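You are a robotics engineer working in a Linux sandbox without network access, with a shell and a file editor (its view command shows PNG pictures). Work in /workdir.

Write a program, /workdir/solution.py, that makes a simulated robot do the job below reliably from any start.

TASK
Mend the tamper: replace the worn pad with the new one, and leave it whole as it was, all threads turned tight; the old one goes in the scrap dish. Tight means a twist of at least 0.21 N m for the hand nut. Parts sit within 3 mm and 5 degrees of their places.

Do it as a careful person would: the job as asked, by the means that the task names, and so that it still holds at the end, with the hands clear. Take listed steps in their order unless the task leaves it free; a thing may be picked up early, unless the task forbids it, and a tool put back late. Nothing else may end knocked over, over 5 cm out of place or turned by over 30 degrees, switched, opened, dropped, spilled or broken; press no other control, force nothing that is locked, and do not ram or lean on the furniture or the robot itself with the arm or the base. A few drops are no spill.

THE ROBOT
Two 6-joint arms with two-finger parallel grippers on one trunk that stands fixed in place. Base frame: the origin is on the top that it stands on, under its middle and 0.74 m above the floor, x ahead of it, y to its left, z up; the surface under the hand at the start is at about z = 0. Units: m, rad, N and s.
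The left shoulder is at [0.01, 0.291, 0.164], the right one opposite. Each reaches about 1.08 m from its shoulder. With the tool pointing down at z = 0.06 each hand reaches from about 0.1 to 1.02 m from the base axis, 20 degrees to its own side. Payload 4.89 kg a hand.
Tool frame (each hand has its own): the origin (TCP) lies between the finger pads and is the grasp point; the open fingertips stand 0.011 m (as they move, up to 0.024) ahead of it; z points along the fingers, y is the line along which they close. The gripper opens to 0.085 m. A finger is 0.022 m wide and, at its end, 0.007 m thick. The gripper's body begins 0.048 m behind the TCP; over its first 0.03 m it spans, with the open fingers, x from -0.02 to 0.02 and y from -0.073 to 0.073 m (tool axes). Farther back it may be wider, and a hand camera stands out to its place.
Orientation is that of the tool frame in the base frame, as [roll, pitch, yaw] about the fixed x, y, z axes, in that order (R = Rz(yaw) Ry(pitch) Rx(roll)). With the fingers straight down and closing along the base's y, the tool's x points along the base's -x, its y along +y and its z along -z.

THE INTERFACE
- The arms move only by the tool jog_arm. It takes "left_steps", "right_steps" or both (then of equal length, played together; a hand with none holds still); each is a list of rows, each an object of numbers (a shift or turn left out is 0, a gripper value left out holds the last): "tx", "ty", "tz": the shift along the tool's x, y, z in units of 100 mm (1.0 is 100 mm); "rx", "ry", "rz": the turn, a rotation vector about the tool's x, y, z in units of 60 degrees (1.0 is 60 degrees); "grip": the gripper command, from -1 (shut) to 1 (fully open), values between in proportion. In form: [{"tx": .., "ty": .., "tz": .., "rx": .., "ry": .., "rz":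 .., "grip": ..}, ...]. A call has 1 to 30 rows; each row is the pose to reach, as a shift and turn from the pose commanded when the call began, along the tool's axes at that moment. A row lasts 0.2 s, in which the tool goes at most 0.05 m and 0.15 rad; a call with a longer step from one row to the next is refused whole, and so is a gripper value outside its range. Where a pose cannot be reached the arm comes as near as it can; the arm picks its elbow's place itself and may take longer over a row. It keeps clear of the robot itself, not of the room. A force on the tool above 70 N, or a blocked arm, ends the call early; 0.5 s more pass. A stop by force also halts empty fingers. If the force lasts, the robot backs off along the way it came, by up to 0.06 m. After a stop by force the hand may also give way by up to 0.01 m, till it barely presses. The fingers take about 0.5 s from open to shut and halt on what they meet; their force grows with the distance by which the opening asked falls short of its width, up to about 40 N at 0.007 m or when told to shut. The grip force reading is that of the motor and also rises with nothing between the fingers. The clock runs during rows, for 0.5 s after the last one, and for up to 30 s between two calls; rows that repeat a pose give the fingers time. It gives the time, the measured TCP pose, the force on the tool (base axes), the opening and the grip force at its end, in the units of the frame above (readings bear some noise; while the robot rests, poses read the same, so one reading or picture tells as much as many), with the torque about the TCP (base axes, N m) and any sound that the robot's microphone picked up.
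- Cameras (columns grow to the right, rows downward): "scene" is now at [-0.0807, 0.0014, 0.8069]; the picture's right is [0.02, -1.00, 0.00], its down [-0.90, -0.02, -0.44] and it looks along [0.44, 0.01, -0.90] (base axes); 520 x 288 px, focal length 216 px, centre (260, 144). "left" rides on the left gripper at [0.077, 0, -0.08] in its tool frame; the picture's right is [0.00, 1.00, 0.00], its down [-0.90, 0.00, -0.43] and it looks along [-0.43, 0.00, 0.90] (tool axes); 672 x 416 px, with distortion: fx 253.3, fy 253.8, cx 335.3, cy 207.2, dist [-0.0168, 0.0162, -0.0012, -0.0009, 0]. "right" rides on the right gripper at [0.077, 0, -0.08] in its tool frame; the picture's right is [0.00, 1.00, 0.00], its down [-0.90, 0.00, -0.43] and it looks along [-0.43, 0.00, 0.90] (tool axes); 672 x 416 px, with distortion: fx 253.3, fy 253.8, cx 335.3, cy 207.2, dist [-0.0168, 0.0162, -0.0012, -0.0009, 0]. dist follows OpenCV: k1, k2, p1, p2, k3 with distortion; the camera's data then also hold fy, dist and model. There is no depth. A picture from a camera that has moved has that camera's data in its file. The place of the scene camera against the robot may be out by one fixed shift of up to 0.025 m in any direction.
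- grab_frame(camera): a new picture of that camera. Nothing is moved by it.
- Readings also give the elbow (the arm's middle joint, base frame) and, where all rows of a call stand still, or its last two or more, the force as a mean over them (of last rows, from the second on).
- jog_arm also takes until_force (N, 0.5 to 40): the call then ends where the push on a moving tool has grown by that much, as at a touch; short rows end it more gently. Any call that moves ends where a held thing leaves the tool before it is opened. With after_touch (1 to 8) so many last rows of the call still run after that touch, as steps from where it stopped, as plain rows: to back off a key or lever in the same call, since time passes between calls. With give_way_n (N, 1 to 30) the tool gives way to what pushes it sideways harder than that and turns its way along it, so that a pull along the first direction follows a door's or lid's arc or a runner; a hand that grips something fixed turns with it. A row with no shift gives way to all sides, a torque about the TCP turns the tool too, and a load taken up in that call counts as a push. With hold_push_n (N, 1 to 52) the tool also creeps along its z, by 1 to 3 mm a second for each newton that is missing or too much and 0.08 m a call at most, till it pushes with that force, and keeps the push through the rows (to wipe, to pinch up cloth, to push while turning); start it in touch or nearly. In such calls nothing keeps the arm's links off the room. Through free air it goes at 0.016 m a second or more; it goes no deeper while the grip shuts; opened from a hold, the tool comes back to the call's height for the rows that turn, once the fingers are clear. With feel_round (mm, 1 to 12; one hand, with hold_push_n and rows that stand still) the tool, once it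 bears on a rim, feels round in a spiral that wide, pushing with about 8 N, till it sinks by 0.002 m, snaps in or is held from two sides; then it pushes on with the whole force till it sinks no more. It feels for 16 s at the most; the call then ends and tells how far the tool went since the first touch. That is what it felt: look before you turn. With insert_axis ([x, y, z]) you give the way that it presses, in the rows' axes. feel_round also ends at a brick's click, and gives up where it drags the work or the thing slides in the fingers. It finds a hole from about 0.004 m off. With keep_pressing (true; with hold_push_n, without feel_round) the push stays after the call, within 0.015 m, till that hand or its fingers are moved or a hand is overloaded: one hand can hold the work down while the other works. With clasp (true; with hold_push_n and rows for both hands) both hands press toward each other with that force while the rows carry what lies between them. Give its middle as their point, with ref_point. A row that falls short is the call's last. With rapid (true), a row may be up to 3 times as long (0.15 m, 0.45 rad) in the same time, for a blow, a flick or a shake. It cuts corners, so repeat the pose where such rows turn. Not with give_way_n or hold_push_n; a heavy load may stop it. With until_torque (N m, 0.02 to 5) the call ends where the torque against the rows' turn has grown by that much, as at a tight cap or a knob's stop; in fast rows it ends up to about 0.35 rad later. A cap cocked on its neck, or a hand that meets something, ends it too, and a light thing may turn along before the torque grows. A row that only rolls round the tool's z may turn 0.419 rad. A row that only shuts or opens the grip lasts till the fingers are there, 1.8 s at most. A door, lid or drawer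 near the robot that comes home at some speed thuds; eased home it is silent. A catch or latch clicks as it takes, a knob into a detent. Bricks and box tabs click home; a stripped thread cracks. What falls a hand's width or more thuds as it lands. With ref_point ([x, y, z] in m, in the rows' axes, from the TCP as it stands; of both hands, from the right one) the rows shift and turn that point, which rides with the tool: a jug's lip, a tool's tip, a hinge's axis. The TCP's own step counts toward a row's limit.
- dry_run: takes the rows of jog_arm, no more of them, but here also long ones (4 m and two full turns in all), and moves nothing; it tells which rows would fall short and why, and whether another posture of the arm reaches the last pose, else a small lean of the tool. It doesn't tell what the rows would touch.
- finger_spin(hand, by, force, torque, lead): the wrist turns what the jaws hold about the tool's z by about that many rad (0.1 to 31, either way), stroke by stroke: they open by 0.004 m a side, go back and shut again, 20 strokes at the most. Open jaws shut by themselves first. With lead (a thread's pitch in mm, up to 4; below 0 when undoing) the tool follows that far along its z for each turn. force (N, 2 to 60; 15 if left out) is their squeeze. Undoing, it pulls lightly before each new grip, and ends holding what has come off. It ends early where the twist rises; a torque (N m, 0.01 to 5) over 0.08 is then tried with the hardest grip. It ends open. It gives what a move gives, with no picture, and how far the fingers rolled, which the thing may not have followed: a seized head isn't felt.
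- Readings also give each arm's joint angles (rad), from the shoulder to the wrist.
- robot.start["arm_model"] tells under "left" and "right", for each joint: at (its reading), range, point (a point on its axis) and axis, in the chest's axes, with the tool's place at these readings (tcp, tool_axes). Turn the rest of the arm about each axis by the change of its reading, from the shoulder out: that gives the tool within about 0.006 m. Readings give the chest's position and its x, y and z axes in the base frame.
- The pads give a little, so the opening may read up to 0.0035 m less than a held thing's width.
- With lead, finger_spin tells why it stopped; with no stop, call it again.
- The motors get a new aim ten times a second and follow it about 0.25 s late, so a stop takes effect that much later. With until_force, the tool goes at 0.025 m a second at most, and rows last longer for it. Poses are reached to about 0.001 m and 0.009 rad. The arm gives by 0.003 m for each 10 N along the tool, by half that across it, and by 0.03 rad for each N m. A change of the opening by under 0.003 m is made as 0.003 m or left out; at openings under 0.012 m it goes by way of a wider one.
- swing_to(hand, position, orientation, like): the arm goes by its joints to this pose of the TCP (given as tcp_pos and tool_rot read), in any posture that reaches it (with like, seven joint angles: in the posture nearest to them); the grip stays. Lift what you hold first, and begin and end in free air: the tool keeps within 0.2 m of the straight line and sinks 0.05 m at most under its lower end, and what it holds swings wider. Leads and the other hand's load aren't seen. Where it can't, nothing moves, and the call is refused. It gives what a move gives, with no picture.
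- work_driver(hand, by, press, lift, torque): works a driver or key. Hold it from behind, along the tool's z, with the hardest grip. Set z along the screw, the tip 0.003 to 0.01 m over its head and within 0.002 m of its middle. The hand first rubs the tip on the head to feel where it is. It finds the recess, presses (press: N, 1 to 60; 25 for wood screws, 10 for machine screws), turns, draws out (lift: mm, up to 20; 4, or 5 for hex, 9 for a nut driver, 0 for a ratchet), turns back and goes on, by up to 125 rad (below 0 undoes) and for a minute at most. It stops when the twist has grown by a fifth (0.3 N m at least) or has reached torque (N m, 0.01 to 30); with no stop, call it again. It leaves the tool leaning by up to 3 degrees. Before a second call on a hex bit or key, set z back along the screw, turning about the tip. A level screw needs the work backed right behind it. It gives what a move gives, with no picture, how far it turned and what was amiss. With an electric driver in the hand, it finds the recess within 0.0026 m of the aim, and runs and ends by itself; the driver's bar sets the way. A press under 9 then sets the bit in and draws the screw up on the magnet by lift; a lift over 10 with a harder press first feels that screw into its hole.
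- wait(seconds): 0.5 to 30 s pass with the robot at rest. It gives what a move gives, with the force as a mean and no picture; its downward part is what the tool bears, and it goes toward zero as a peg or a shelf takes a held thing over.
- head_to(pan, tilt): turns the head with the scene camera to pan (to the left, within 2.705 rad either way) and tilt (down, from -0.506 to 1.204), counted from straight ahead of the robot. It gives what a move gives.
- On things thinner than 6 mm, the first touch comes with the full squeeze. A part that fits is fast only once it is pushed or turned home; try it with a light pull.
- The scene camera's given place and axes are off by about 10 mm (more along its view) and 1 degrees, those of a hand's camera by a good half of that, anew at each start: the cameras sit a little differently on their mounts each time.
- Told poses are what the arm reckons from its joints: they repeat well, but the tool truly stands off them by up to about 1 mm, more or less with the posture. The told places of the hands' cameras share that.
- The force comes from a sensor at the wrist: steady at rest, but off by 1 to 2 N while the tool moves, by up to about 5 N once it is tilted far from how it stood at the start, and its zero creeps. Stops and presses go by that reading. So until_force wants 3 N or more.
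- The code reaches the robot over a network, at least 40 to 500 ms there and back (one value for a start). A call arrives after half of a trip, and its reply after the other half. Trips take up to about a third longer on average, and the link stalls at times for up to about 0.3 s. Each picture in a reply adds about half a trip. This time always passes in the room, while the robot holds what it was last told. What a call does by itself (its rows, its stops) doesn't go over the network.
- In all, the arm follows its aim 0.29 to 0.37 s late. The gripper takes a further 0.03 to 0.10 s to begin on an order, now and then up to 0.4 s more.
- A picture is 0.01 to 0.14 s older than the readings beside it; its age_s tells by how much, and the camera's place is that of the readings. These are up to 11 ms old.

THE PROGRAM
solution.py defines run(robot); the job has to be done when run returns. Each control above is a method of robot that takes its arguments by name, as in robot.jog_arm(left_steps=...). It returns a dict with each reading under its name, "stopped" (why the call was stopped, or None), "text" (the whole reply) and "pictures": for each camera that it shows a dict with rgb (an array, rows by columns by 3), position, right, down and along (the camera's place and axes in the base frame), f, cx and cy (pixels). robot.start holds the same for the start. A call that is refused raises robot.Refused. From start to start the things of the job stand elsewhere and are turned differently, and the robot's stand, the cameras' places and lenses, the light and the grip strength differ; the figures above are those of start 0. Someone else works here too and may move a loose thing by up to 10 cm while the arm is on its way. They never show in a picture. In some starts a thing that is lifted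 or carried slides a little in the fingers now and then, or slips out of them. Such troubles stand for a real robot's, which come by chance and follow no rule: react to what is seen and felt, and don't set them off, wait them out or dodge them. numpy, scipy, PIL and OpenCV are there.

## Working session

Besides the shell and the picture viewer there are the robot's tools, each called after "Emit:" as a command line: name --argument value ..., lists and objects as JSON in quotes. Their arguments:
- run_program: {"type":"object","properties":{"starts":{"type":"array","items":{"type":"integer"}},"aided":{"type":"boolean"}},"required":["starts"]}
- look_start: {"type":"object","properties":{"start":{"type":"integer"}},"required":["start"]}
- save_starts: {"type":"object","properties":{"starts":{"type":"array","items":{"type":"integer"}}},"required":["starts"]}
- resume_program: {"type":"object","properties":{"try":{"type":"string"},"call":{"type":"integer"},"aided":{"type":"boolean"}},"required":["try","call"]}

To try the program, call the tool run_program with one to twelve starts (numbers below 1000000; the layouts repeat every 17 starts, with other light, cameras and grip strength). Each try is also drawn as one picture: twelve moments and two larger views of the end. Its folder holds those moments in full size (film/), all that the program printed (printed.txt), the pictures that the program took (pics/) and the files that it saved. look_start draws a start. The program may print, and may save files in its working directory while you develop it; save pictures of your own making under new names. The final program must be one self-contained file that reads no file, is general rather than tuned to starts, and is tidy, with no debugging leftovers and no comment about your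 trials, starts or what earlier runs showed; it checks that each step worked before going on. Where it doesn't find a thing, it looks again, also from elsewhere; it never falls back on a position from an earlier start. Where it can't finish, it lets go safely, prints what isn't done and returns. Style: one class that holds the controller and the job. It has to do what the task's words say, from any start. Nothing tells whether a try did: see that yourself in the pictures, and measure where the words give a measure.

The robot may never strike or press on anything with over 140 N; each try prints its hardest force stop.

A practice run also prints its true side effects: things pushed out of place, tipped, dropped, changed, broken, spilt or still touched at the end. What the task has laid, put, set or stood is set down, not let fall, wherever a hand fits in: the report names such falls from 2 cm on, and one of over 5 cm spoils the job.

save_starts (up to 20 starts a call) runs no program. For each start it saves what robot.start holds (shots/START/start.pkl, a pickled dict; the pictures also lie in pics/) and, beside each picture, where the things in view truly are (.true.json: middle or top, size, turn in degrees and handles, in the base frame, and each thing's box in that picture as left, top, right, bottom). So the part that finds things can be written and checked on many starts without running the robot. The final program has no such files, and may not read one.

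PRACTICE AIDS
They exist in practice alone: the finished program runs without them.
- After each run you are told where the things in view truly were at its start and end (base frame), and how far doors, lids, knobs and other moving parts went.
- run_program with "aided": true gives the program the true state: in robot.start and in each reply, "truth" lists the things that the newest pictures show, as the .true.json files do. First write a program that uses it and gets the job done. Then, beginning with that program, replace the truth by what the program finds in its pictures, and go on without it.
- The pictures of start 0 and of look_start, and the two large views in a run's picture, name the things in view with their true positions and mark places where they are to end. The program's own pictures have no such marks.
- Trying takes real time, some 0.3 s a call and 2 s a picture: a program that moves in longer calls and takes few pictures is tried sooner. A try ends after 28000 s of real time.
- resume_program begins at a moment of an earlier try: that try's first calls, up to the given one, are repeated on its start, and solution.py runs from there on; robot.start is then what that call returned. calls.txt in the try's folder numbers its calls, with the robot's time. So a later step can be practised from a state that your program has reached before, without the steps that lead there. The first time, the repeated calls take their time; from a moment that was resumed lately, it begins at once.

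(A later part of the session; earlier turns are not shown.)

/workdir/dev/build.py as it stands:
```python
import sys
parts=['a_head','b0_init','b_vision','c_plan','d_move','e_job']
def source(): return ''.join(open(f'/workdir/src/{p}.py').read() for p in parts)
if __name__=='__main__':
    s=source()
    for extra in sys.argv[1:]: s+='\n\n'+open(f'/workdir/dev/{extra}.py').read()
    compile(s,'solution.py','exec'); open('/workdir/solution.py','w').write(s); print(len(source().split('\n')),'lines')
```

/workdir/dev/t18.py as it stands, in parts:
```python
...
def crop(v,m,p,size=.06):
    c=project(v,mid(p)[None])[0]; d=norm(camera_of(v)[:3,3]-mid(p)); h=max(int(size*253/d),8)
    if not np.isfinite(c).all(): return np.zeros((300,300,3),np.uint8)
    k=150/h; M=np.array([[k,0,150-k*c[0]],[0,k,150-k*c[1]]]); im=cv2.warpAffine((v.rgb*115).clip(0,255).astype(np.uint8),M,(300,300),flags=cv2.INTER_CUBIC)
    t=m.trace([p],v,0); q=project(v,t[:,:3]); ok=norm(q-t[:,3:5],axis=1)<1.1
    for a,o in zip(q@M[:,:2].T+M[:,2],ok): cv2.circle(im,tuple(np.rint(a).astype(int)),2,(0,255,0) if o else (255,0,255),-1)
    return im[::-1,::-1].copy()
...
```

View /workdir/v/pm1.png

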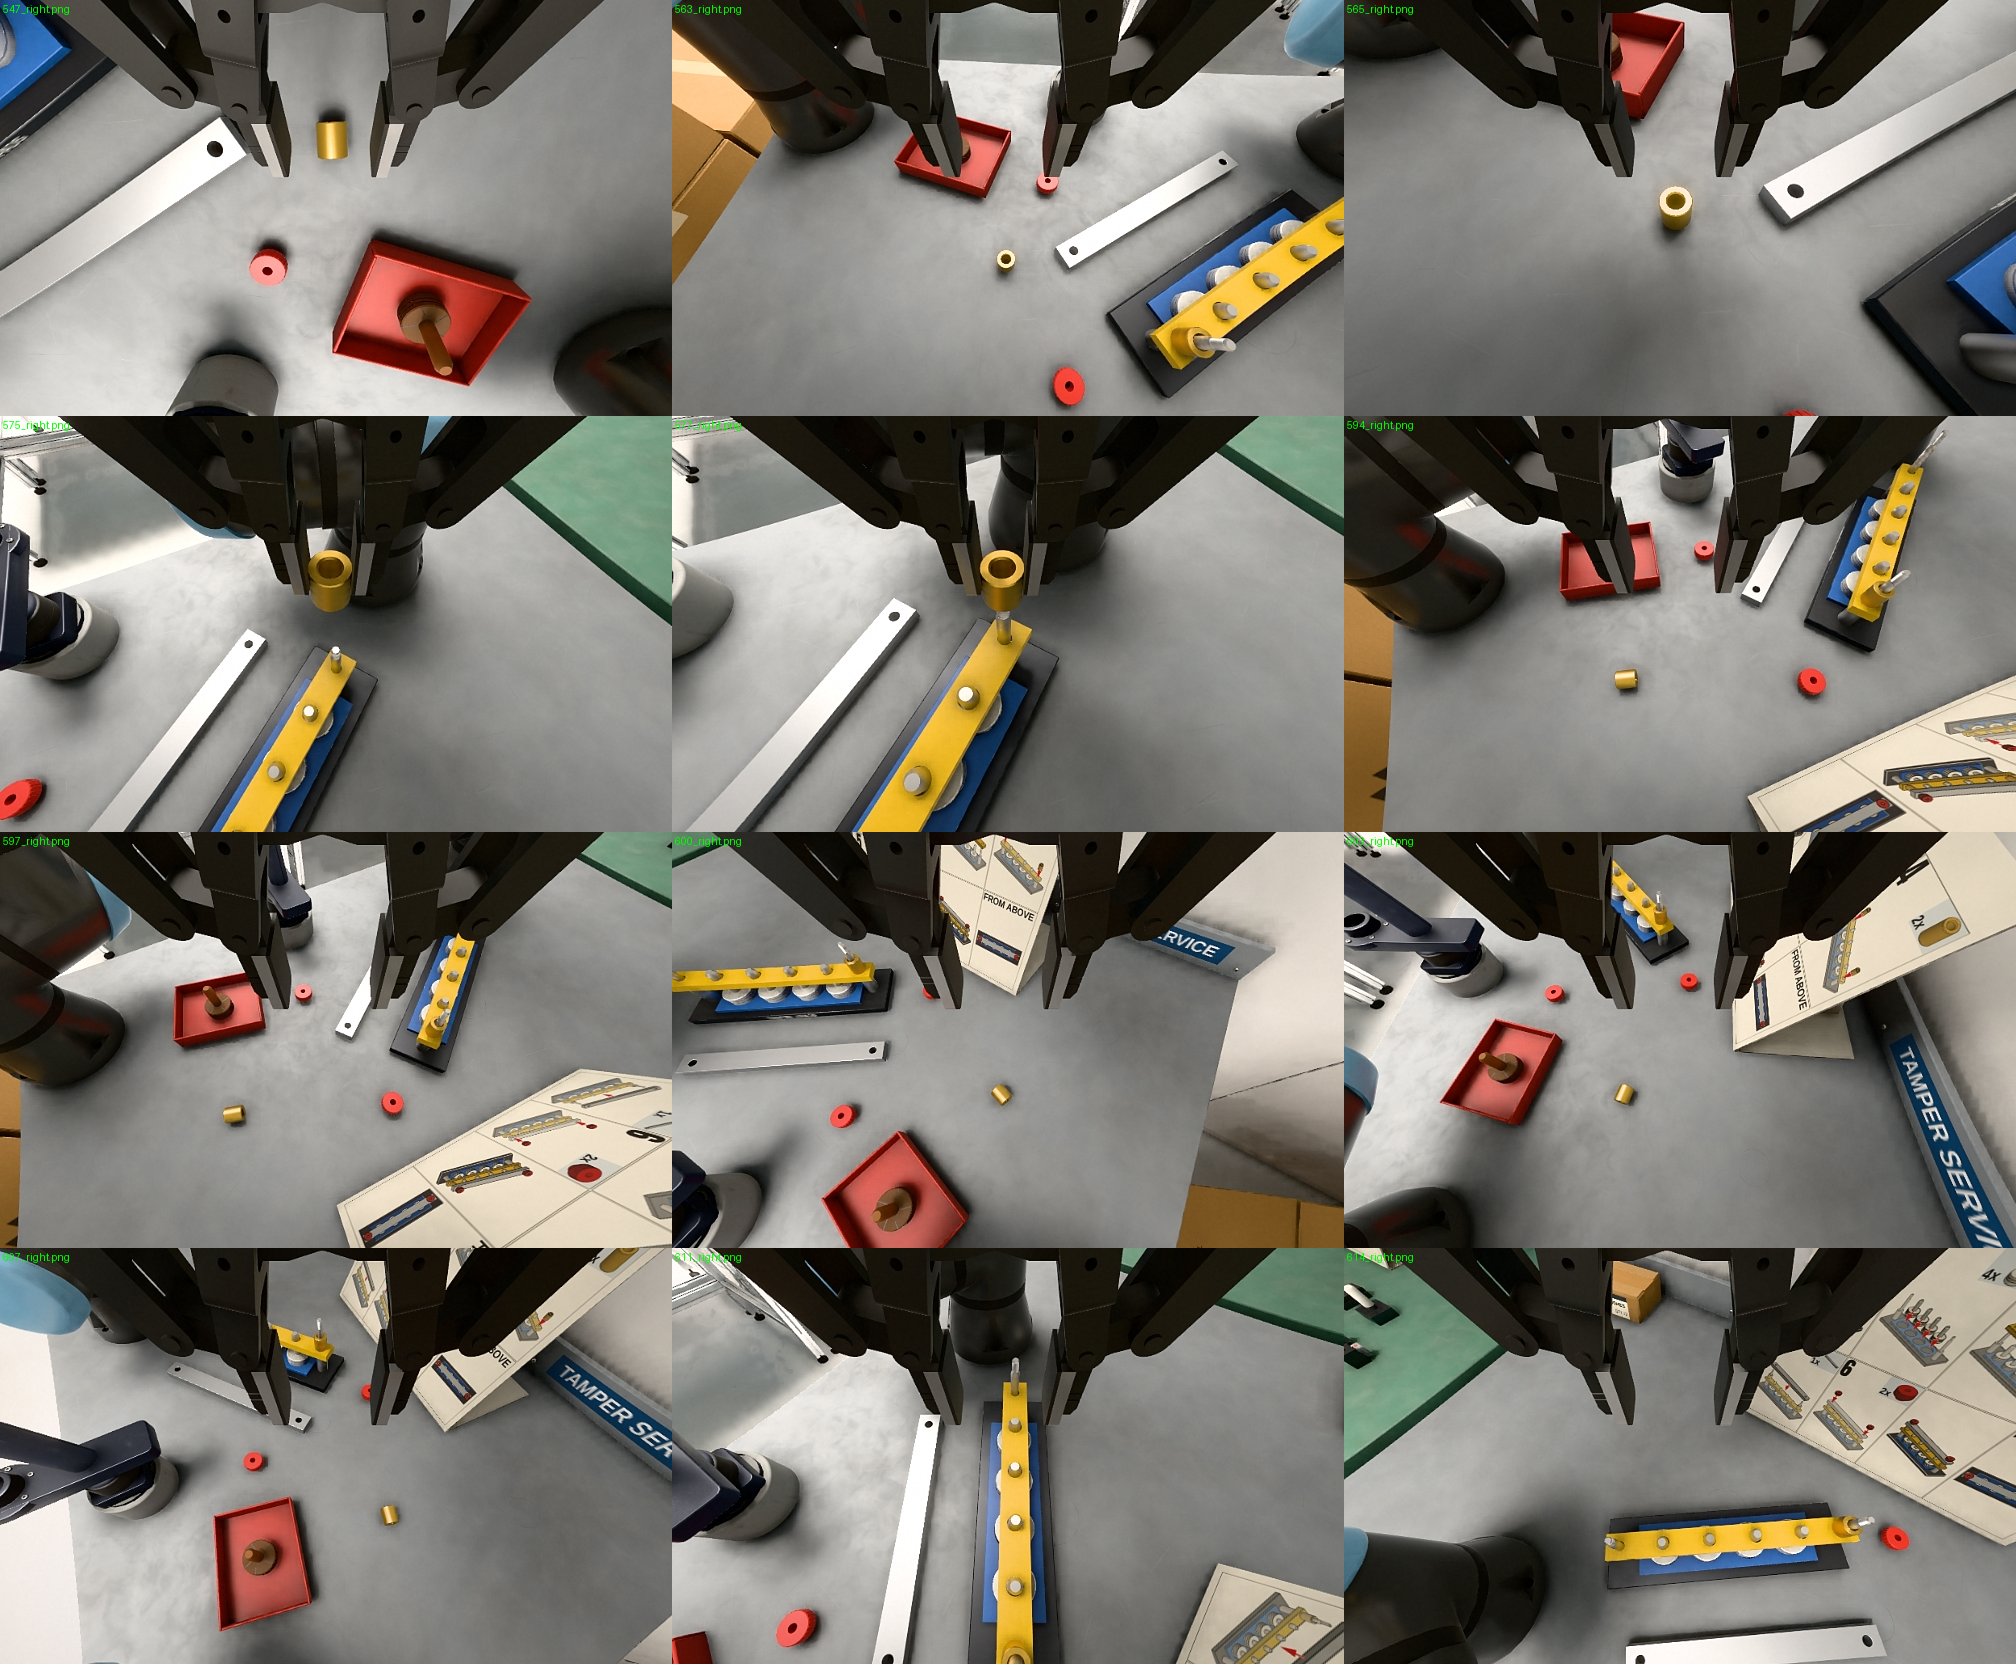

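View /workdir/v/pm.png

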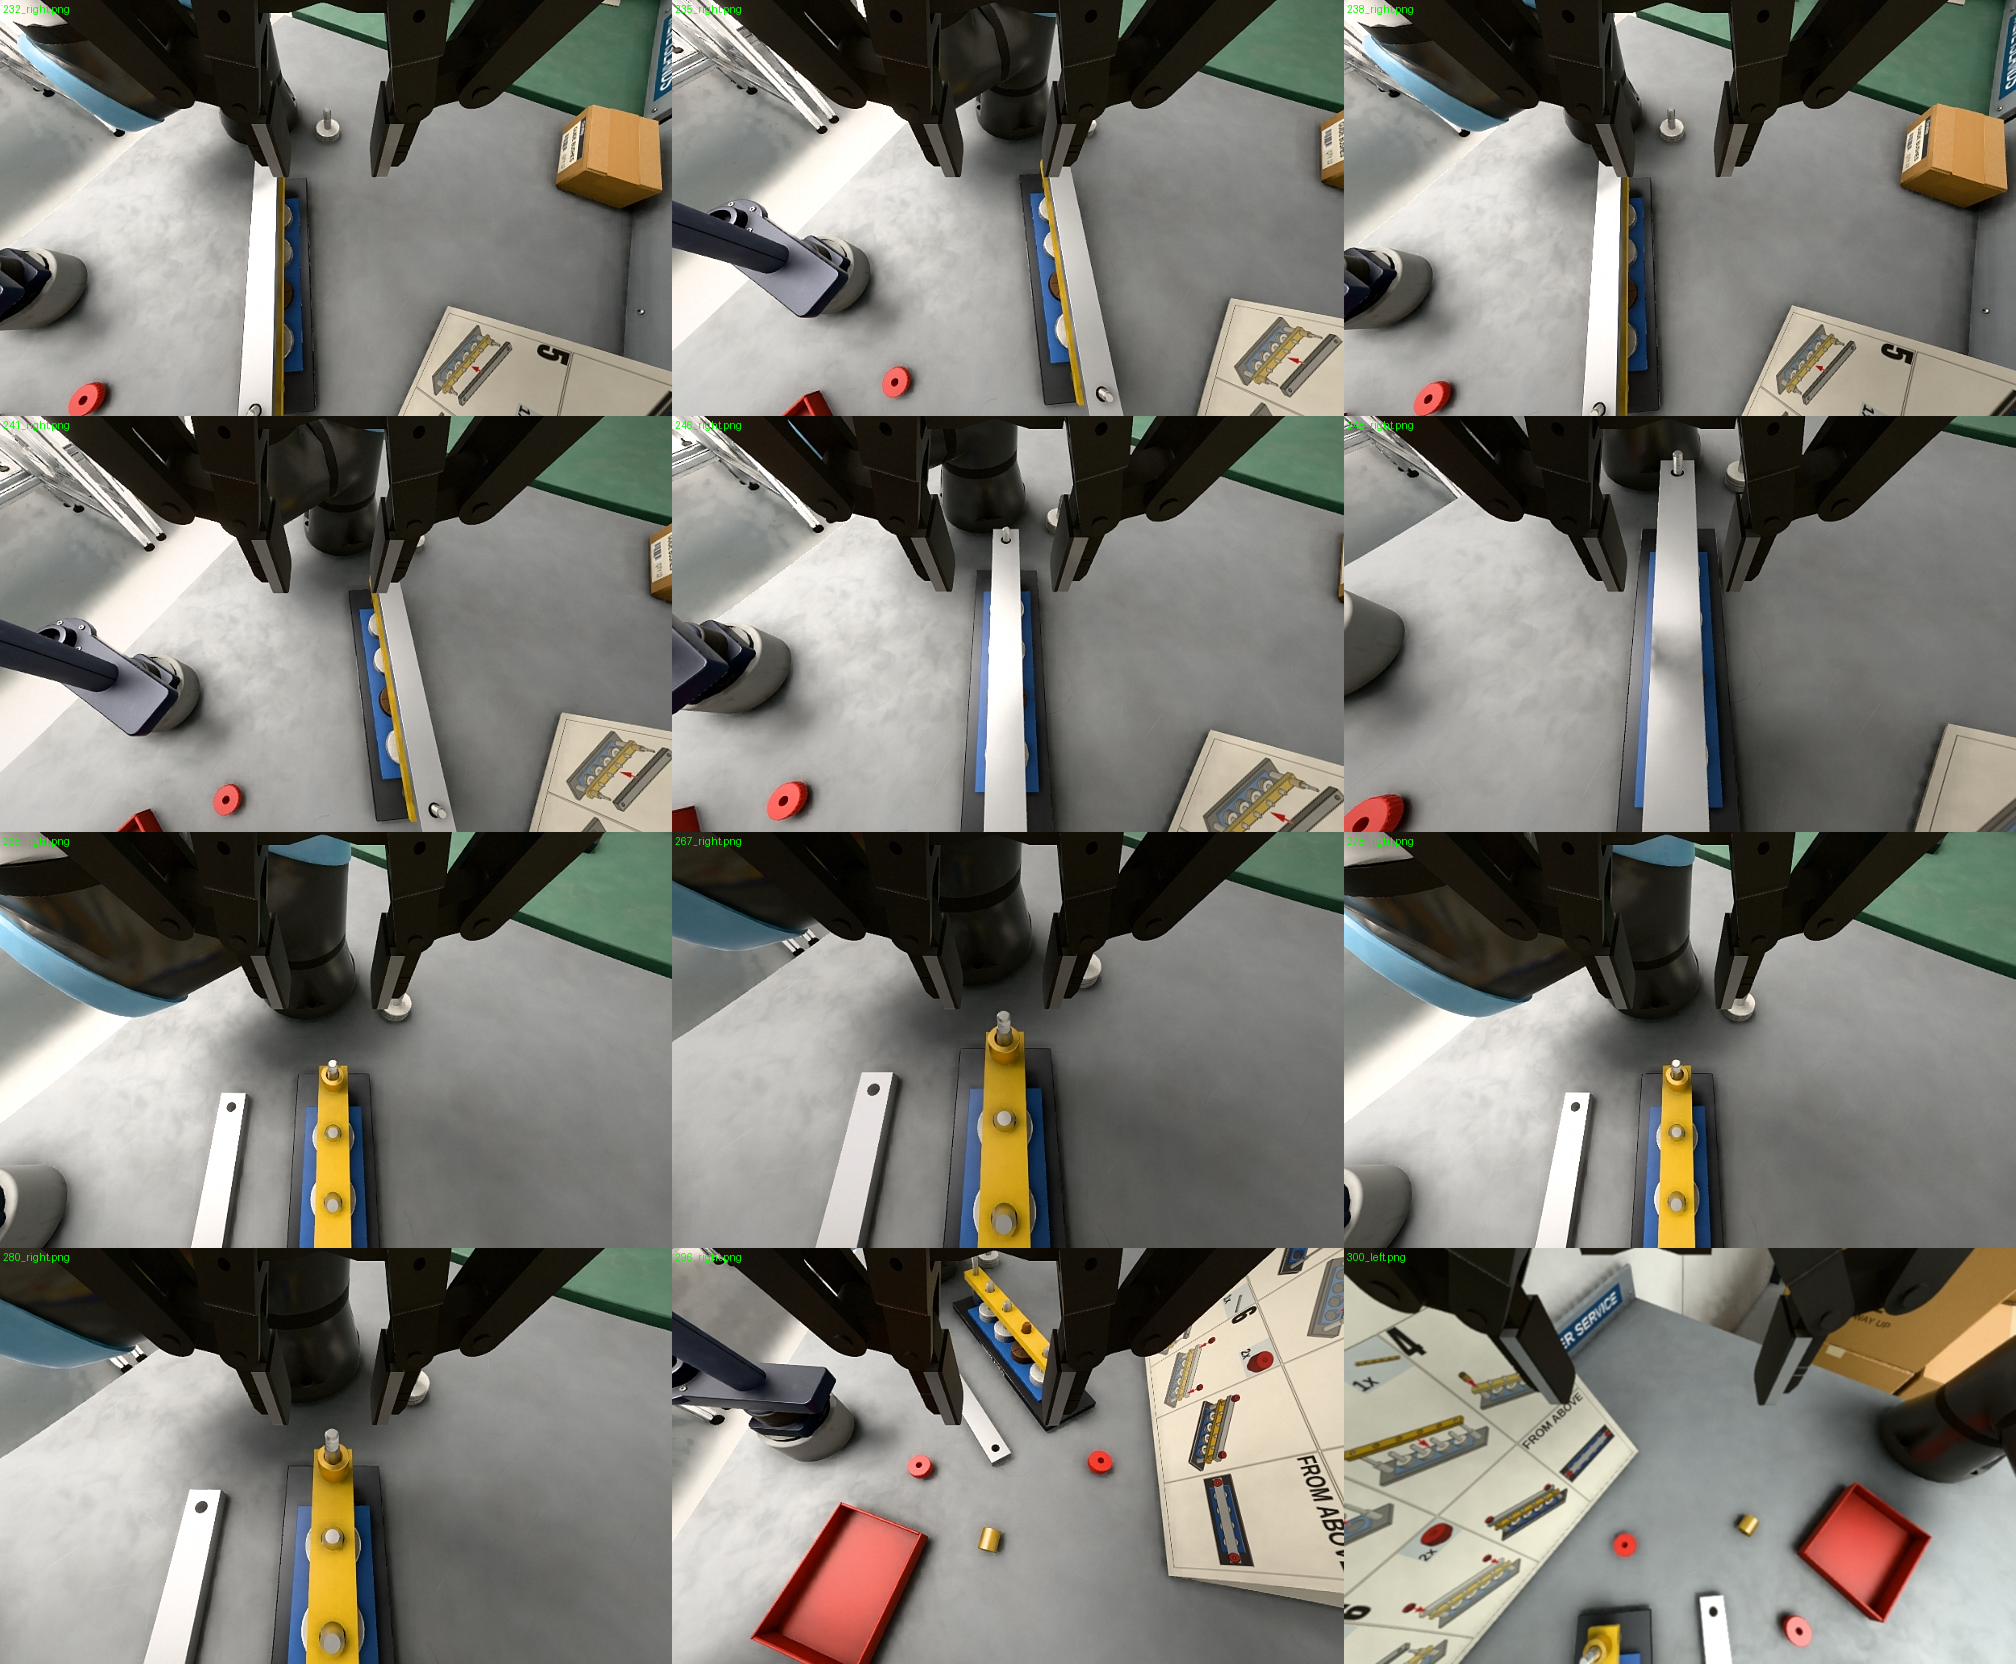

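View /workdir/runs/018_start74/film.png

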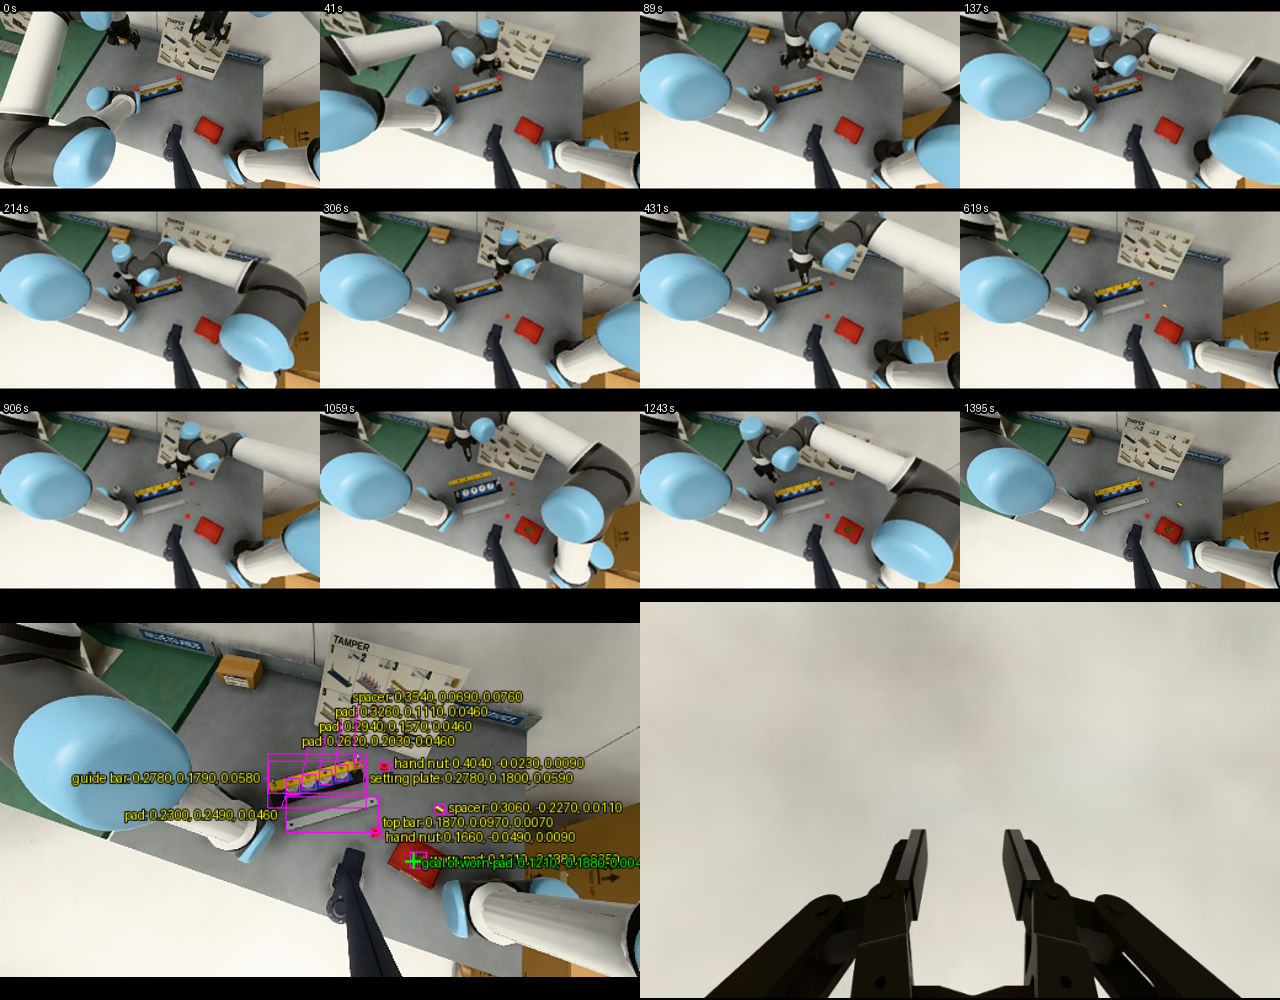

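```bash
cd /workdir; cat dev/mock.py; cat dev/mock2.py; cat runs/018_start74/pics/594_right.json
```

```text
"""offline mock of the robot: kinematic, with a ray-cast picture. python3 dev/mock.py LAYOUT [seed] [trouble]"""
import sys,pickle,time,copy,os,traceback
os.environ['OMP_NUM_THREADS']='1'; os.environ['OPENBLAS_NUM_THREADS']='1'
sys.path.insert(0,'/workdir/dev')
import build
open('/tmp/sol_%d.py'%os.getpid(),'w').write(build.source())
exec(compile(build.source(),'/tmp/sol_%d.py'%os.getpid(),'exec'))
cv2.setNumThreads(1)
LAY=pickle.load(open('/workdir/dev/layouts.pkl','rb'))
TABLE=np.array([125,125,128.])
PAINT={'tamper':[(35,35,40),(40,80,160),(150,150,155)],'hand nut':[(200,40,40)]*2+[(110,110,115)],'spacer':[(200,165,50)]+[(40,30,10)],
 'pad':[(215,212,205),(100,98,92),(170,168,160)],'worn pad':[(130,90,58),(100,68,40),(130,78,35)],'top bar':[(195,195,200),(110,110,114),(40,40,40)],
 'guide bar':[(215,180,50),(60,55,50)],'scrap dish':[(190,45,40)],'leaflet':[(205,198,180)],'robot':[(35,35,40)]}
PAINT['new pad']=PAINT['pad']
REST={'hand nut':[.77,PI/2,PI],'spacer':[PI/2],'worn pad':[1.93],'new pad':[1.93]}
class Mock:
    class Refused(Exception): pass
    def __init__(s,k,seed=0,trouble=''):
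        s.rng=np.random.default_rng(seed*100+k); s.trouble=trouble
        s.start=pickle.load(open('/workdir/shots/%d/start.pkl'%k,'rb'))
        s.w=w=Mender(s); g=lambda n:[t for t in LAY[k] if t['name']==n]
        tp=lambda t:frame(*t['centre'][:2],yaw=np.radians(t['yaw']))
        w.put(w.tamper,tp(g('setting plate')[0])); w.leaflet.pose=tp(g('tamper leaflet')[0])
        w.new_pad.pose=tp([t for t in g('pad') if t['centre'][2]<.04][0])
        w.dish.pose=tp(g('scrap dish')[0]) if g('scrap dish') else frame(.3,-.25)
        w.pads[2].name='worn pad'; w.new_pad.home=w.pads[2].home
        for n in w.nuts: n.turns=0.
        s.tool={h:w.tool(h) for h in SIDE}; s.gap={h:.085 for h in SIDE}; s.held={h:None for h in SIDE}; s.grasp={}; s.force=0.
        s.mount={h:frame(*s.rng.normal(0,.005,3),*s.rng.normal(0,.007,3)) for h in SIDE}
        s.t=0.; s.calls=0; s.pics=0; s.notes=[]; s.rays={}; s.frames=[]
    def note(s,*a):
        m=' '.join(map(str,a))
        if not s.notes or s.notes[-1]!=m: s.notes.append(m); print('   [mock %.0f]'%s.t,m,flush=True)
    def reply(s,stopped=None):
        r=dict(stopped=stopped,text='',time_s=s.t,pictures={})
        for h in SIDE:
            r[h+'_tcp_pos']=list(np.round(s.tool[h][:3,3],4)); r[h+'_tool_rot']=list(np.round(Rotation.from_matrix(s.tool[h][:3,:3]).as_euler('xyz'),3))
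            if getattr(s.held[h],'turns',9)<6.5: r[h+'_tcp_pos'][2]=round(s.held[h].pose[2,3]+s.z0,4)
            r[h+'_finger_gap']=s.gap[h]; r[h+'_wrist_force']=[0,0,s.force]; r[h+'_ft_torque']=[0,0,-max(.04-getattr(s.held[h],'turns',9),0)*5]; r[h+'_finger_force']=0
        return r
    def reachable(s,h,a,b):
        A=s.w.arm(h,np.array([a,b])); wrist=b[:3,3]-.242*b[:3,2]
        return abs(A.roll[1])<3.054 and abs(A.roll[1]-A.roll[0])<PI and norm((wrist-s.w.shoulder[h])[:2])>.19
    def poses(s,h,rows):
        if not 1<=len(rows)<=30: raise s.Refused('1 to 30 rows')
        out=[]
        for r in rows:
            d=np.eye(4); d[:3,3]=[r.get(k,0)/10 for k in('tx','ty','tz')]; d[:3,:3]=Rotation.from_rotvec([r.get(k,0)*PI/3 for k in('rx','ry','rz')]).as_matrix()
            p=s.tool[h]@d; e=np.round(Rotation.from_matrix(p[:3,:3]).as_euler('xyz')*360/PI)*PI/360
            out.append(frame(*np.round(p[:3,3],3),*e))
        return out
    def dry_run(s,left_steps=None,right_steps=None):
        h='left' if left_steps else 'right'; P=[s.tool[h]]+s.poses(h,left_steps or right_steps); s.t+=.3
        return dict(text='every row is in reach' if all(s.reachable(h,a,b) for a,b in zip(P,P[1:])) else 'row would fall short')
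    def support(s,p):
        """lowest z of the part's origin where it is now"""
        w=s.w; loc=inv(w.tamper.pose)@p.pose
        if p.pose[2,2]<.95: return resting(p,np.arccos(p.pose[2,2]),.004*(abs(inv(w.dish.pose)@p.pose)[:2,3]<(.07,.055)).all())[2,3] if p.round else 0,None
        homes=[q.home for q in w.parts if q.home is not None and q.name.split()[-1]==p.name.split()[-1] and (q is p or q.on_tamper is None)]
        for hm in homes:
            ends=np.array([[0,0,0.]]) if p.round else np.array([[-.135,0,0],[.135,0,0]])
            off=min(norm((carry(loc,ends*sg)-carry(hm,ends))[:,:2],axis=1).max() for sg in(1,-1))
            if off<.0022: return hm[2,3]+(.008 if 'nut' in p.name else 0),hm
            if off<.012: return (.022 if 'pad' in p.name else STUD_TOP),None
        d=inv(w.dish.pose)@p.pose
        if abs(d[0,3])<.06 and abs(d[1,3])<.045: return .004,None
        return 0.,None
    def release(s,h,slip=False):
        p=s.held[h]; s.held[h]=None
        if getattr(p,'turns',9)<6.5: return
        z,hm=s.support(p); fall=p.pose[2,3]-z
        if fall>.02: s.note('FALL' if not slip else 'slip',p.name,round(fall,3))
        if hm is not None: p.on_tamper=raised(hm,z-hm[2,3]); s.w.put(s.w.tamper,s.w.tamper.pose); return
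        if slip:
            tilt=s.rng.choice(REST.get(p.name,[0])) if s.rng.random()<(.95 if 'p' in s.trouble else .4) else 0; O=[t for t in s.w.known() if t is not p]; hd=heading_of(p.pose)
            pts=np.vstack([carry(so.pose,so.corners) for so in p.solids if so.filled]+[np.array([[x,y,0] for x in np.linspace(-1,1,61) for y in(-1,-.5,0,.5,1)])*(p.solids[0].half*[1,1,0] if not p.round else .005)])
            def drop(P):
                z=np.arange(.13,-.002,-.0005); c=carry(P,pts); c=c[None]+z[:,None,None]*UP; ok=(np.minimum(distance(c,O),c[...,2])>-1e-6).all(1); return z[max(np.append(ok,False).argmin()-1,0)]
            for _ in range(200):
                base=frame(*(s.tool[h][:2,3]+s.rng.normal(0,.01+_*.001,2)),yaw=hd+s.rng.normal(0,.1 if not p.round else 3))
                if p.round:
                    P=base@resting(p,tilt); z=drop(P); p.pose=raised(P,0)*1; p.pose[2,3]+=max(z,0)
                    if z<.001 or all(distance(np.array([[base[0,3]+dx,base[1,3]+dy,z-.001]]),O)[0]<0 for dx,dy in((.006,0),(-.006,0),(0,.006),(0,-.006))): break
                else:
                    c=[base@resting(p,t) for t in np.linspace(-.4,.4,17)]; c=[frame(z=max(drop(P),0))@P for P in c]; p.pose=min(c,key=lambda P:P[2,3])
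                    if p.pose[2,3]<.065 or _>5: break
            s.note('lands',np.round(p.pose[:3,3],3),round(p.pose[2,2],2)); return
        if z>.01 and upright(p): s.note('LEFT ON TOP',p.name)
        rest=min([resting(p,t) for t in [0]+REST.get(p.name,[])],key=lambda r:abs(r[2,2]-p.pose[2,2])); hd=heading_of(p.pose) if abs(rest[2,2])>.95 else np.arctan2(p.pose[1,2],p.pose[0,2])
        if rest[2,2]<.95: p.pose=frame(*np.mean(bounds(p,p.pose),0))
        p.pose=frame(*p.pose[:2,3],z if rest[2,2]>.95 else 0,yaw=hd)@rest
    def grip(s,h,gap):
        p=s.held[h]
        if p is not None:
            if gap>p.width: s.release(h); s.gap[h]=gap
            return
        for p in s.w.parts:
            loc=inv(s.tool[h])@p.pose; c=carry(loc,p.pinch*UP[None])[0]
            if not p.round: c[0]=0 if abs(c[0])<.14 else 1
            if gap<p.width<s.gap[h]+.001 and abs(c[0])<.011 and abs(c[1])<(s.gap[h]-p.width)/2+.002 and -.012<c[2]<.026:
                s.gap[h]=p.width; s.held[h]=p
                if getattr(p,'turns',9)>=6.5: loc=frame(y=-c[1])@loc; p.on_tamper=None
                s.grasp[h]=loc; s.z0=s.tool[h][2,3]-p.pose[2,3]; return
        s.gap[h]=gap
    def jog_arm(s,left_steps=None,right_steps=None,until_force=None,until_torque=None,hold_push_n=None,feel_round=None,insert_axis=None,**kw):
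        h='left' if left_steps else 'right'; rows=left_steps or right_steps; P=s.poses(h,rows); s.calls+=1; s.t+=.8; w=s.w
        prev=np.zeros(6)
        for a,b,r in zip([s.tool[h]]+P,P,rows):
            d=inv(a)@b; rv=Rotation.from_matrix(d[:3,:3]).as_rotvec()
            if norm(d[:3,3])>.0505 or norm(rv)>(.43 if norm(rv[:2])<.02 else .152): raise s.Refused('step too long %.3f %.3f'%(norm(d[:3,3]),norm(rv)))
        if feel_round and s.held[h] is not None:
            p=s.held[h]; s.t+=5; keep=p.pose
            for dx,dy in sorted(product(range(-4,5),repeat=2),key=norm):
                p.pose=frame(dx/1000,dy/1000)@keep
                if s.support(p)[1] is not None: s.tool[h]=frame(dx/1000,dy/1000,-.003)@s.tool[h]; s.note('felt',dx,dy); break
            p.pose=s.tool[h]@s.grasp[h]; return s.reply('felt')
        for b,r in zip(P,rows):
            a=s.tool[h]; s.t+=.2
            if not s.reachable(h,a,b): s.note('FELL SHORT'); break
            if 'grip' in r: s.grip(h,(r['grip']+1)*.0425); s.t+=.5
            p=s.held[h]; s.tool[h]=b; s.force=0.
            if p is not None:
                turn=heading_of(inv(a)@b)
                if 'nut' in p.name and p.turns>=6.5 and turn>.01:
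                    z,hm=s.support(p)
                    if hm is not None and p.pose[2,3]<z+.0015: p.turns=6.499; p.home=hm; s.z0=a[2,3]-z
                if getattr(p,'turns',9)<6.5:
                    p.turns=max(p.turns-turn/2/PI,-.08); p.on_tamper=raised(p.home,max(p.turns,0)*.00125); w.put(w.tamper,w.tamper.pose)
                    s.force=-2750*(b[2,3]-s.z0-p.pose[2,3])
                    if abs(s.force)>25: s.note('NUT FORCE',round(s.force))
                    if p.turns>=6.5: p.on_tamper=None; s.grasp[h]=inv(b)@p.pose
                    if until_force and abs(s.force)>until_force: return s.reply('force')
                    if until_torque and turn>0 and (.04-p.turns)*5>until_torque: return s.reply('torque')
                    continue
                p.pose=b@s.grasp[h]; z,hm=s.support(p)
                if p.pose[2,3]<z-.0012 and a[2,3]>b[2,3]:
                    s.pressed=True
                    s.tool[h]=raised(b,z-.001-p.pose[2,3]); p.pose=s.tool[h]@s.grasp[h]; s.force=5.
                    if not until_force: s.note('PRESSED',p.name)
                    return s.reply('force')
                if p.pose[2,3]>z+.01 and not np.allclose(a,b):
                    if 's' in s.trouble and s.rng.random()<.004 or 'p' in s.trouble and not hasattr(s,'fell') and norm((b-a)[:2,3])>.008 and s.rng.random()<.2:
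                        s.fell=True
                        s.release(h,True); s.gap[h]=0.; p=None
                    elif 'l' in s.trouble and s.rng.random()<.004:
                        s.grasp[h]=frame(z=PINCH)@frame(s.rng.normal(0,.003),0,abs(s.rng.normal(0,.003)),pitch=s.rng.normal(0,.06))@frame(z=-PINCH)@s.grasp[h]; s.note('slide',p.name)
            elif 'm' in s.trouble and s.rng.random()<.01 and b[2,3]>.18:
                q=min([q for q in w.parts+[w.dish] if q.on_tamper is None and q.name!='worn pad'],key=lambda q:norm(q.pose[:2,3]-b[:2,3])); keep=q.pose
                if q is not w.dish or w.pads[2].on_tamper is not None:
                  for _ in range(50):
                    an=s.rng.random()*7; q.pose=frame(*(s.rng.uniform(.03,.1)*np.array([np.cos(an),np.sin(an)])))@keep@frame(yaw=s.rng.normal(0,.2)*(keep[2,2]>.95)); bl=load_balls(q)
                    if (distance(carry(q.pose,bl[:,:3]),[t for t in w.known() if t is not q])-bl[:,3]).min()>.01: s.note('moved',q.name,np.round(q.pose[:2,3]-keep[:2,3],3)); break
                  else: q.pose=keep
            B=gripper_balls(s.gap[h]); C=carry(b,B[:,:3]); R=B[:,3]; A=w.arm(h,b[None])
            for t in w.known():
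                if t is p: continue
                d=(distance(C,[t])-R).min()
                if t is not w.body: d=min(d,(distance(A.centres[0],[t])-A.radii).min())
                if p is not None and (t.on_tamper is None and t not in(w.tamper,w.dish) or norm((inv(w.tamper.pose)@p.pose)[1,3])>.004 and t is not w.dish):
                    L=load_balls(p); d=min(d,(distance(carry(p.pose,L[:,:3]),[t])-L[:,3]).min())
                if d<-.003:
                    s.note('HIT',t.name)
                    if until_force: return s.reply('force')
        return s.reply()
    def grab_frame(s,camera):
        h=camera; pic=dict(s.start['pictures'][h]); told=s.tool[h]@inv(s.w.camera_to_tool[h]); s.t+=.4; s.pics+=1
        pic.update(position=told[:3,3],right=told[:3,0],down=told[:3,1],along=told[:3,2])
        cam=told@s.mount[h]; H,W=pic['rgb'].shape[:2]; K=np.array([[pic['f'],0,pic['cx']],[0,pic['fy'],pic['cy']],[0,0,1]]); S=2
        if h not in s.rays:
            u=(np.stack(np.meshgrid(np.arange(W*S),np.arange(H*S)),-1)+.5)/S-.5
            s.rays[h]=np.dstack([cv2.undistortPoints(u.reshape(-1,1,2),K,np.array(pic['dist'],float)).reshape(H*S,W*S,2),np.ones((H*S,W*S))]).astype(np.float32)
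        D=s.rays[h]@cam[:3,:3].T.astype(np.float32); o=cam[:3,3]
        with np.errstate(all='ignore'):
            zb=np.where(D[...,2]<-1e-3,-o[2]/D[...,2],9).astype(np.float32); im=np.empty(D.shape,np.float32); im[:]=TABLE
            im[(o[1]+zb*D[...,1]<-.55)|(o[0]+zb*D[...,0]>.85)]=(170,120,60)
            view=Record(told=told,mount=s.mount[h],dist=pic['dist'],focal=(pic['f'],pic['fy']),centre=(pic['cx'],pic['cy']))
            g=s.gap[h]; tip=.024-.013*(g/.085)**2.2
            F=Record(name='robot',pose=s.tool[h],solids=[box(.021,.007,tip-.04,tip,at=frame(y=sd*(g/2+.0035))) for sd in(-1,1)]+[box(.022,.02,tip-.08,tip-.036,at=frame(y=sd*(g/2+.016))) for sd in(-1,1)])
            for t in s.w.known()+[F]:
                for i,so in enumerate(t.solids):
                    col=PAINT[t.name][min(i,len(PAINT[t.name])-1)]
                    if t.name=='scrap dish' and i==0: continue
                    if t.name=='new pad' and i==1 and not upright(t): col=(205,203,197)
                    T=t.pose@so.pose; px=project(view,carry(T,so.corners))*S
                    if np.isnan(px).all(): continue
                    x0,y0,x1,y1=(0,0,W*S,H*S) if np.isnan(px).any() else (*(px.min(0)-8).clip(0,9999).astype(int),*(px.max(0)+8).clip(0,9999).astype(int))
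                    d=D[y0:y1,x0:x1]@T[:3,:3].astype(np.float32)
                    if d.size==0: continue
                    q=(T[:3,:3].T@(o-T[:3,3])).astype(np.float32); hf=(so.half+[0,0,1e-4 if so.half[2]==0 else 3e-5 if so.half[2]<1e-4 else 0]).astype(np.float32)
                    t1,t2=(-hf-q)/d,(hf-q)/d; lo,hi=np.minimum(t1,t2),np.maximum(t1,t2)
                    if so.round:
                        a=d[...,0]**2+d[...,1]**2; b=d[...,0]*q[0]+d[...,1]*q[1]; r=np.sqrt(b*b-a*(q[0]**2+q[1]**2-hf[0]**2))
                        n,f=np.maximum((-b-r)/a,lo[...,2]),np.minimum((-b+r)/a,hi[...,2])
                    else: n,f=np.maximum(np.maximum(lo[...,0],lo[...,1]),lo[...,2]),np.minimum(np.minimum(hi[...,0],hi[...,1]),hi[...,2])
                    m=(n<=f)&(n>0)&(n<zb[y0:y1,x0:x1]); zb[y0:y1,x0:x1][m]=n[m]; im[y0:y1,x0:x1][m]=col
        im=cv2.GaussianBlur(cv2.resize(im,(W,H),interpolation=cv2.INTER_AREA),(3,3),.6)
        pic['rgb']=(im+s.rng.normal(0,1.5,im.shape)).clip(0,255).astype(np.uint8); s.frames=s.frames[-5:]+[pic['rgb']]
        r=s.reply(); r['pictures']={h:pic}; return r
    def verdict(s):
        w=s.w; bad=[p.name for p in w.parts if p.name!='worn pad' and p.on_tamper is None]+['loose nut' for n in w.nuts if n.turns>0]
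        if norm((inv(w.dish.pose)@w.pads[2].pose)[:2,3])>.06: bad.append('worn not in dish')
        return bad+[n for n in s.notes if n[:2].isupper()]
if __name__=='__main__':
    exec(open('/workdir/dev/trace.py').read())
    for k in sys.argv[1].split(','):
        t0=time.time(); m=Mock(int(k),int(sys.argv[2]) if len(sys.argv)>2 else 0,sys.argv[3] if len(sys.argv)>3 else '')
        log=open('/tmp/mock_%s.log'%k,'w'); M=traced(m,log)
        try: M.mend()
        except Exception: traceback.print_exc(limit=-4)
        print('LAYOUT',k,m.verdict() or 'OK','sim %.0f s, %d calls, %d pics, real %.0f s'%(m.t,m.calls,m.pics,time.time()-t0),'setbacks',M.setbacks,flush=True)
        from PIL import Image
        Image.fromarray(np.vstack([np.hstack(m.frames[:2]),np.hstack(m.frames[2:4]),np.hstack(m.frames[4:6])])[::-1,::-1]).save('/workdir/v/mock.png')
"""single steps with a forced slip: mock2.py LAYOUTS STEPS TRIALS [seed]; steps 0-5 off, 6 worn, 7 new, 8-13 on"""
import sys; argv=sys.argv; __name__='x'
exec(open('/workdir/dev/mock.py').read()); exec(open('/workdir/dev/trace.py').read())
TRIES=4
for k in map(int,argv[1].split(',')):
    m=Mock(k,0,''); M=Mender(m); saved=[]; steps=list(map(int,argv[2].split(','))); persist=Mender.persist
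    class Done(Exception): pass
    def keep(self,step,*a):
        if step.__name__=='bring':
            saved.append(copy.deepcopy((m,M,a),{id(m.rays):m.rays,id(m.start):m.start,id(m.frames):[]}))
            if len(saved)>max(steps): raise Done
        return persist(self,step,*a)
    Mender.persist=keep
    try: M.mend()
    except Done: pass
    Mender.persist=persist
    for i in steps:
        for n in range(int(argv[3])):
            seed=int(argv[4]) if len(argv)>4 else 0
            m2,M2,a=copy.deepcopy(saved[i],{id(m.rays):m.rays,id(m.start):m.start}); m2.trouble='p'; m2.rng=np.random.default_rng([seed,k,i,n]); m2.notes=[]
            m2.note=lambda *x,m2=m2:(lambda t:m2.notes.append(t) if t not in m2.notes[-1:] else 0)(' '.join(map(str,x)))
            T=traced(m2,open('/tmp/mock_%d_%d_%d.log'%(k,i,n),'w')); vars(T).update(vars(M2)); t0,s0=time.time(),m2.t
            try: T.persist(T.bring,*a); out='done'
            except RuntimeError as e: out='FAILED'
            except Exception: out='CRASH'; traceback.print_exc(limit=-3)
            p=m2.w.parts[[q is a[0] for q in T.parts].index(True)]
            good=(p.on_tamper is not None and getattr(p,'turns',0)<=0) if a[1] is T.tamper else norm((inv(m2.w.dish.pose)@p.pose)[:2,3])<.06 if a[1] is T.dish else norm((p.pose-a[0].pose)[:3,3])<.02
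            print(k,i,n,out,'OK' if good else 'BAD','%.0f/%.0f s'%(m2.t-s0,time.time()-t0),[x for x in m2.notes if not x.startswith(('slip','felt'))],[' '.join(x.split()[1:])[:34] for x in T.setbacks[1:]],flush=True)
{"position": [0.4007, -0.202, 0.321], "right": [-0.4234, -0.906, -0.003], "down": [-0.8203, 0.3819, 0.4257], "along": [-0.3845, 0.1827, -0.9049], "f": 253.3, "cx": 335.3, "cy": 207.2, "fy": 253.8, "dist": [-0.0168, 0.0162, -0.0012, -0.0009, 0], "model": "radial", "age_s": 0.051}
```

```bash
cd /workdir; python3 - <<'EOF'
from PIL import Image
ims=[Image.open('runs/018_start74/pics/%d_right.png'%i).convert('RGB').rotate(180).crop((250,70,420,260)).resize((510,570),Image.LANCZOS) for i in (517,575,577)]
W=Image.new('RGB',(1530,570))
for i,im in enumerate(ims): W.paste(im,(510*i,0))
W.save('v/pm.png')
EOF
for i in 517 565 575 577; do cat runs/018_start74/pics/${i}_right.json | cut -c1-150; echo; done
```

```text
{"position": [0.311, 0.1305, 0.2448], "right": [0.8153, 0.5791, 0.0027], "down": [0.5217, -0.7365, 0.4306], "along": [0.2513, -0.3497, -0.9025], "f": 

{"position": [0.3608, -0.091, 0.1686], "right": [0.0805, -0.9967, -0.0015], "down": [-0.8991, -0.0733, 0.4315], "along": [-0.4301, -0.0334, -0.9022], 

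{"position": [0.269, 0.255, 0.3215], "right": [-0.4405, -0.8978, 0.0011], "down": [-0.8097, 0.3978, 0.4315], "along": [-0.3879, 0.1891, -0.9021], "f":

{"position": [0.2714, 0.2562, 0.244], "right": [-0.448, -0.8941, 0.0013], "down": [-0.8062, 0.4046, 0.4315], "along": [-0.3863, 0.1921, -0.9021], "f":
```

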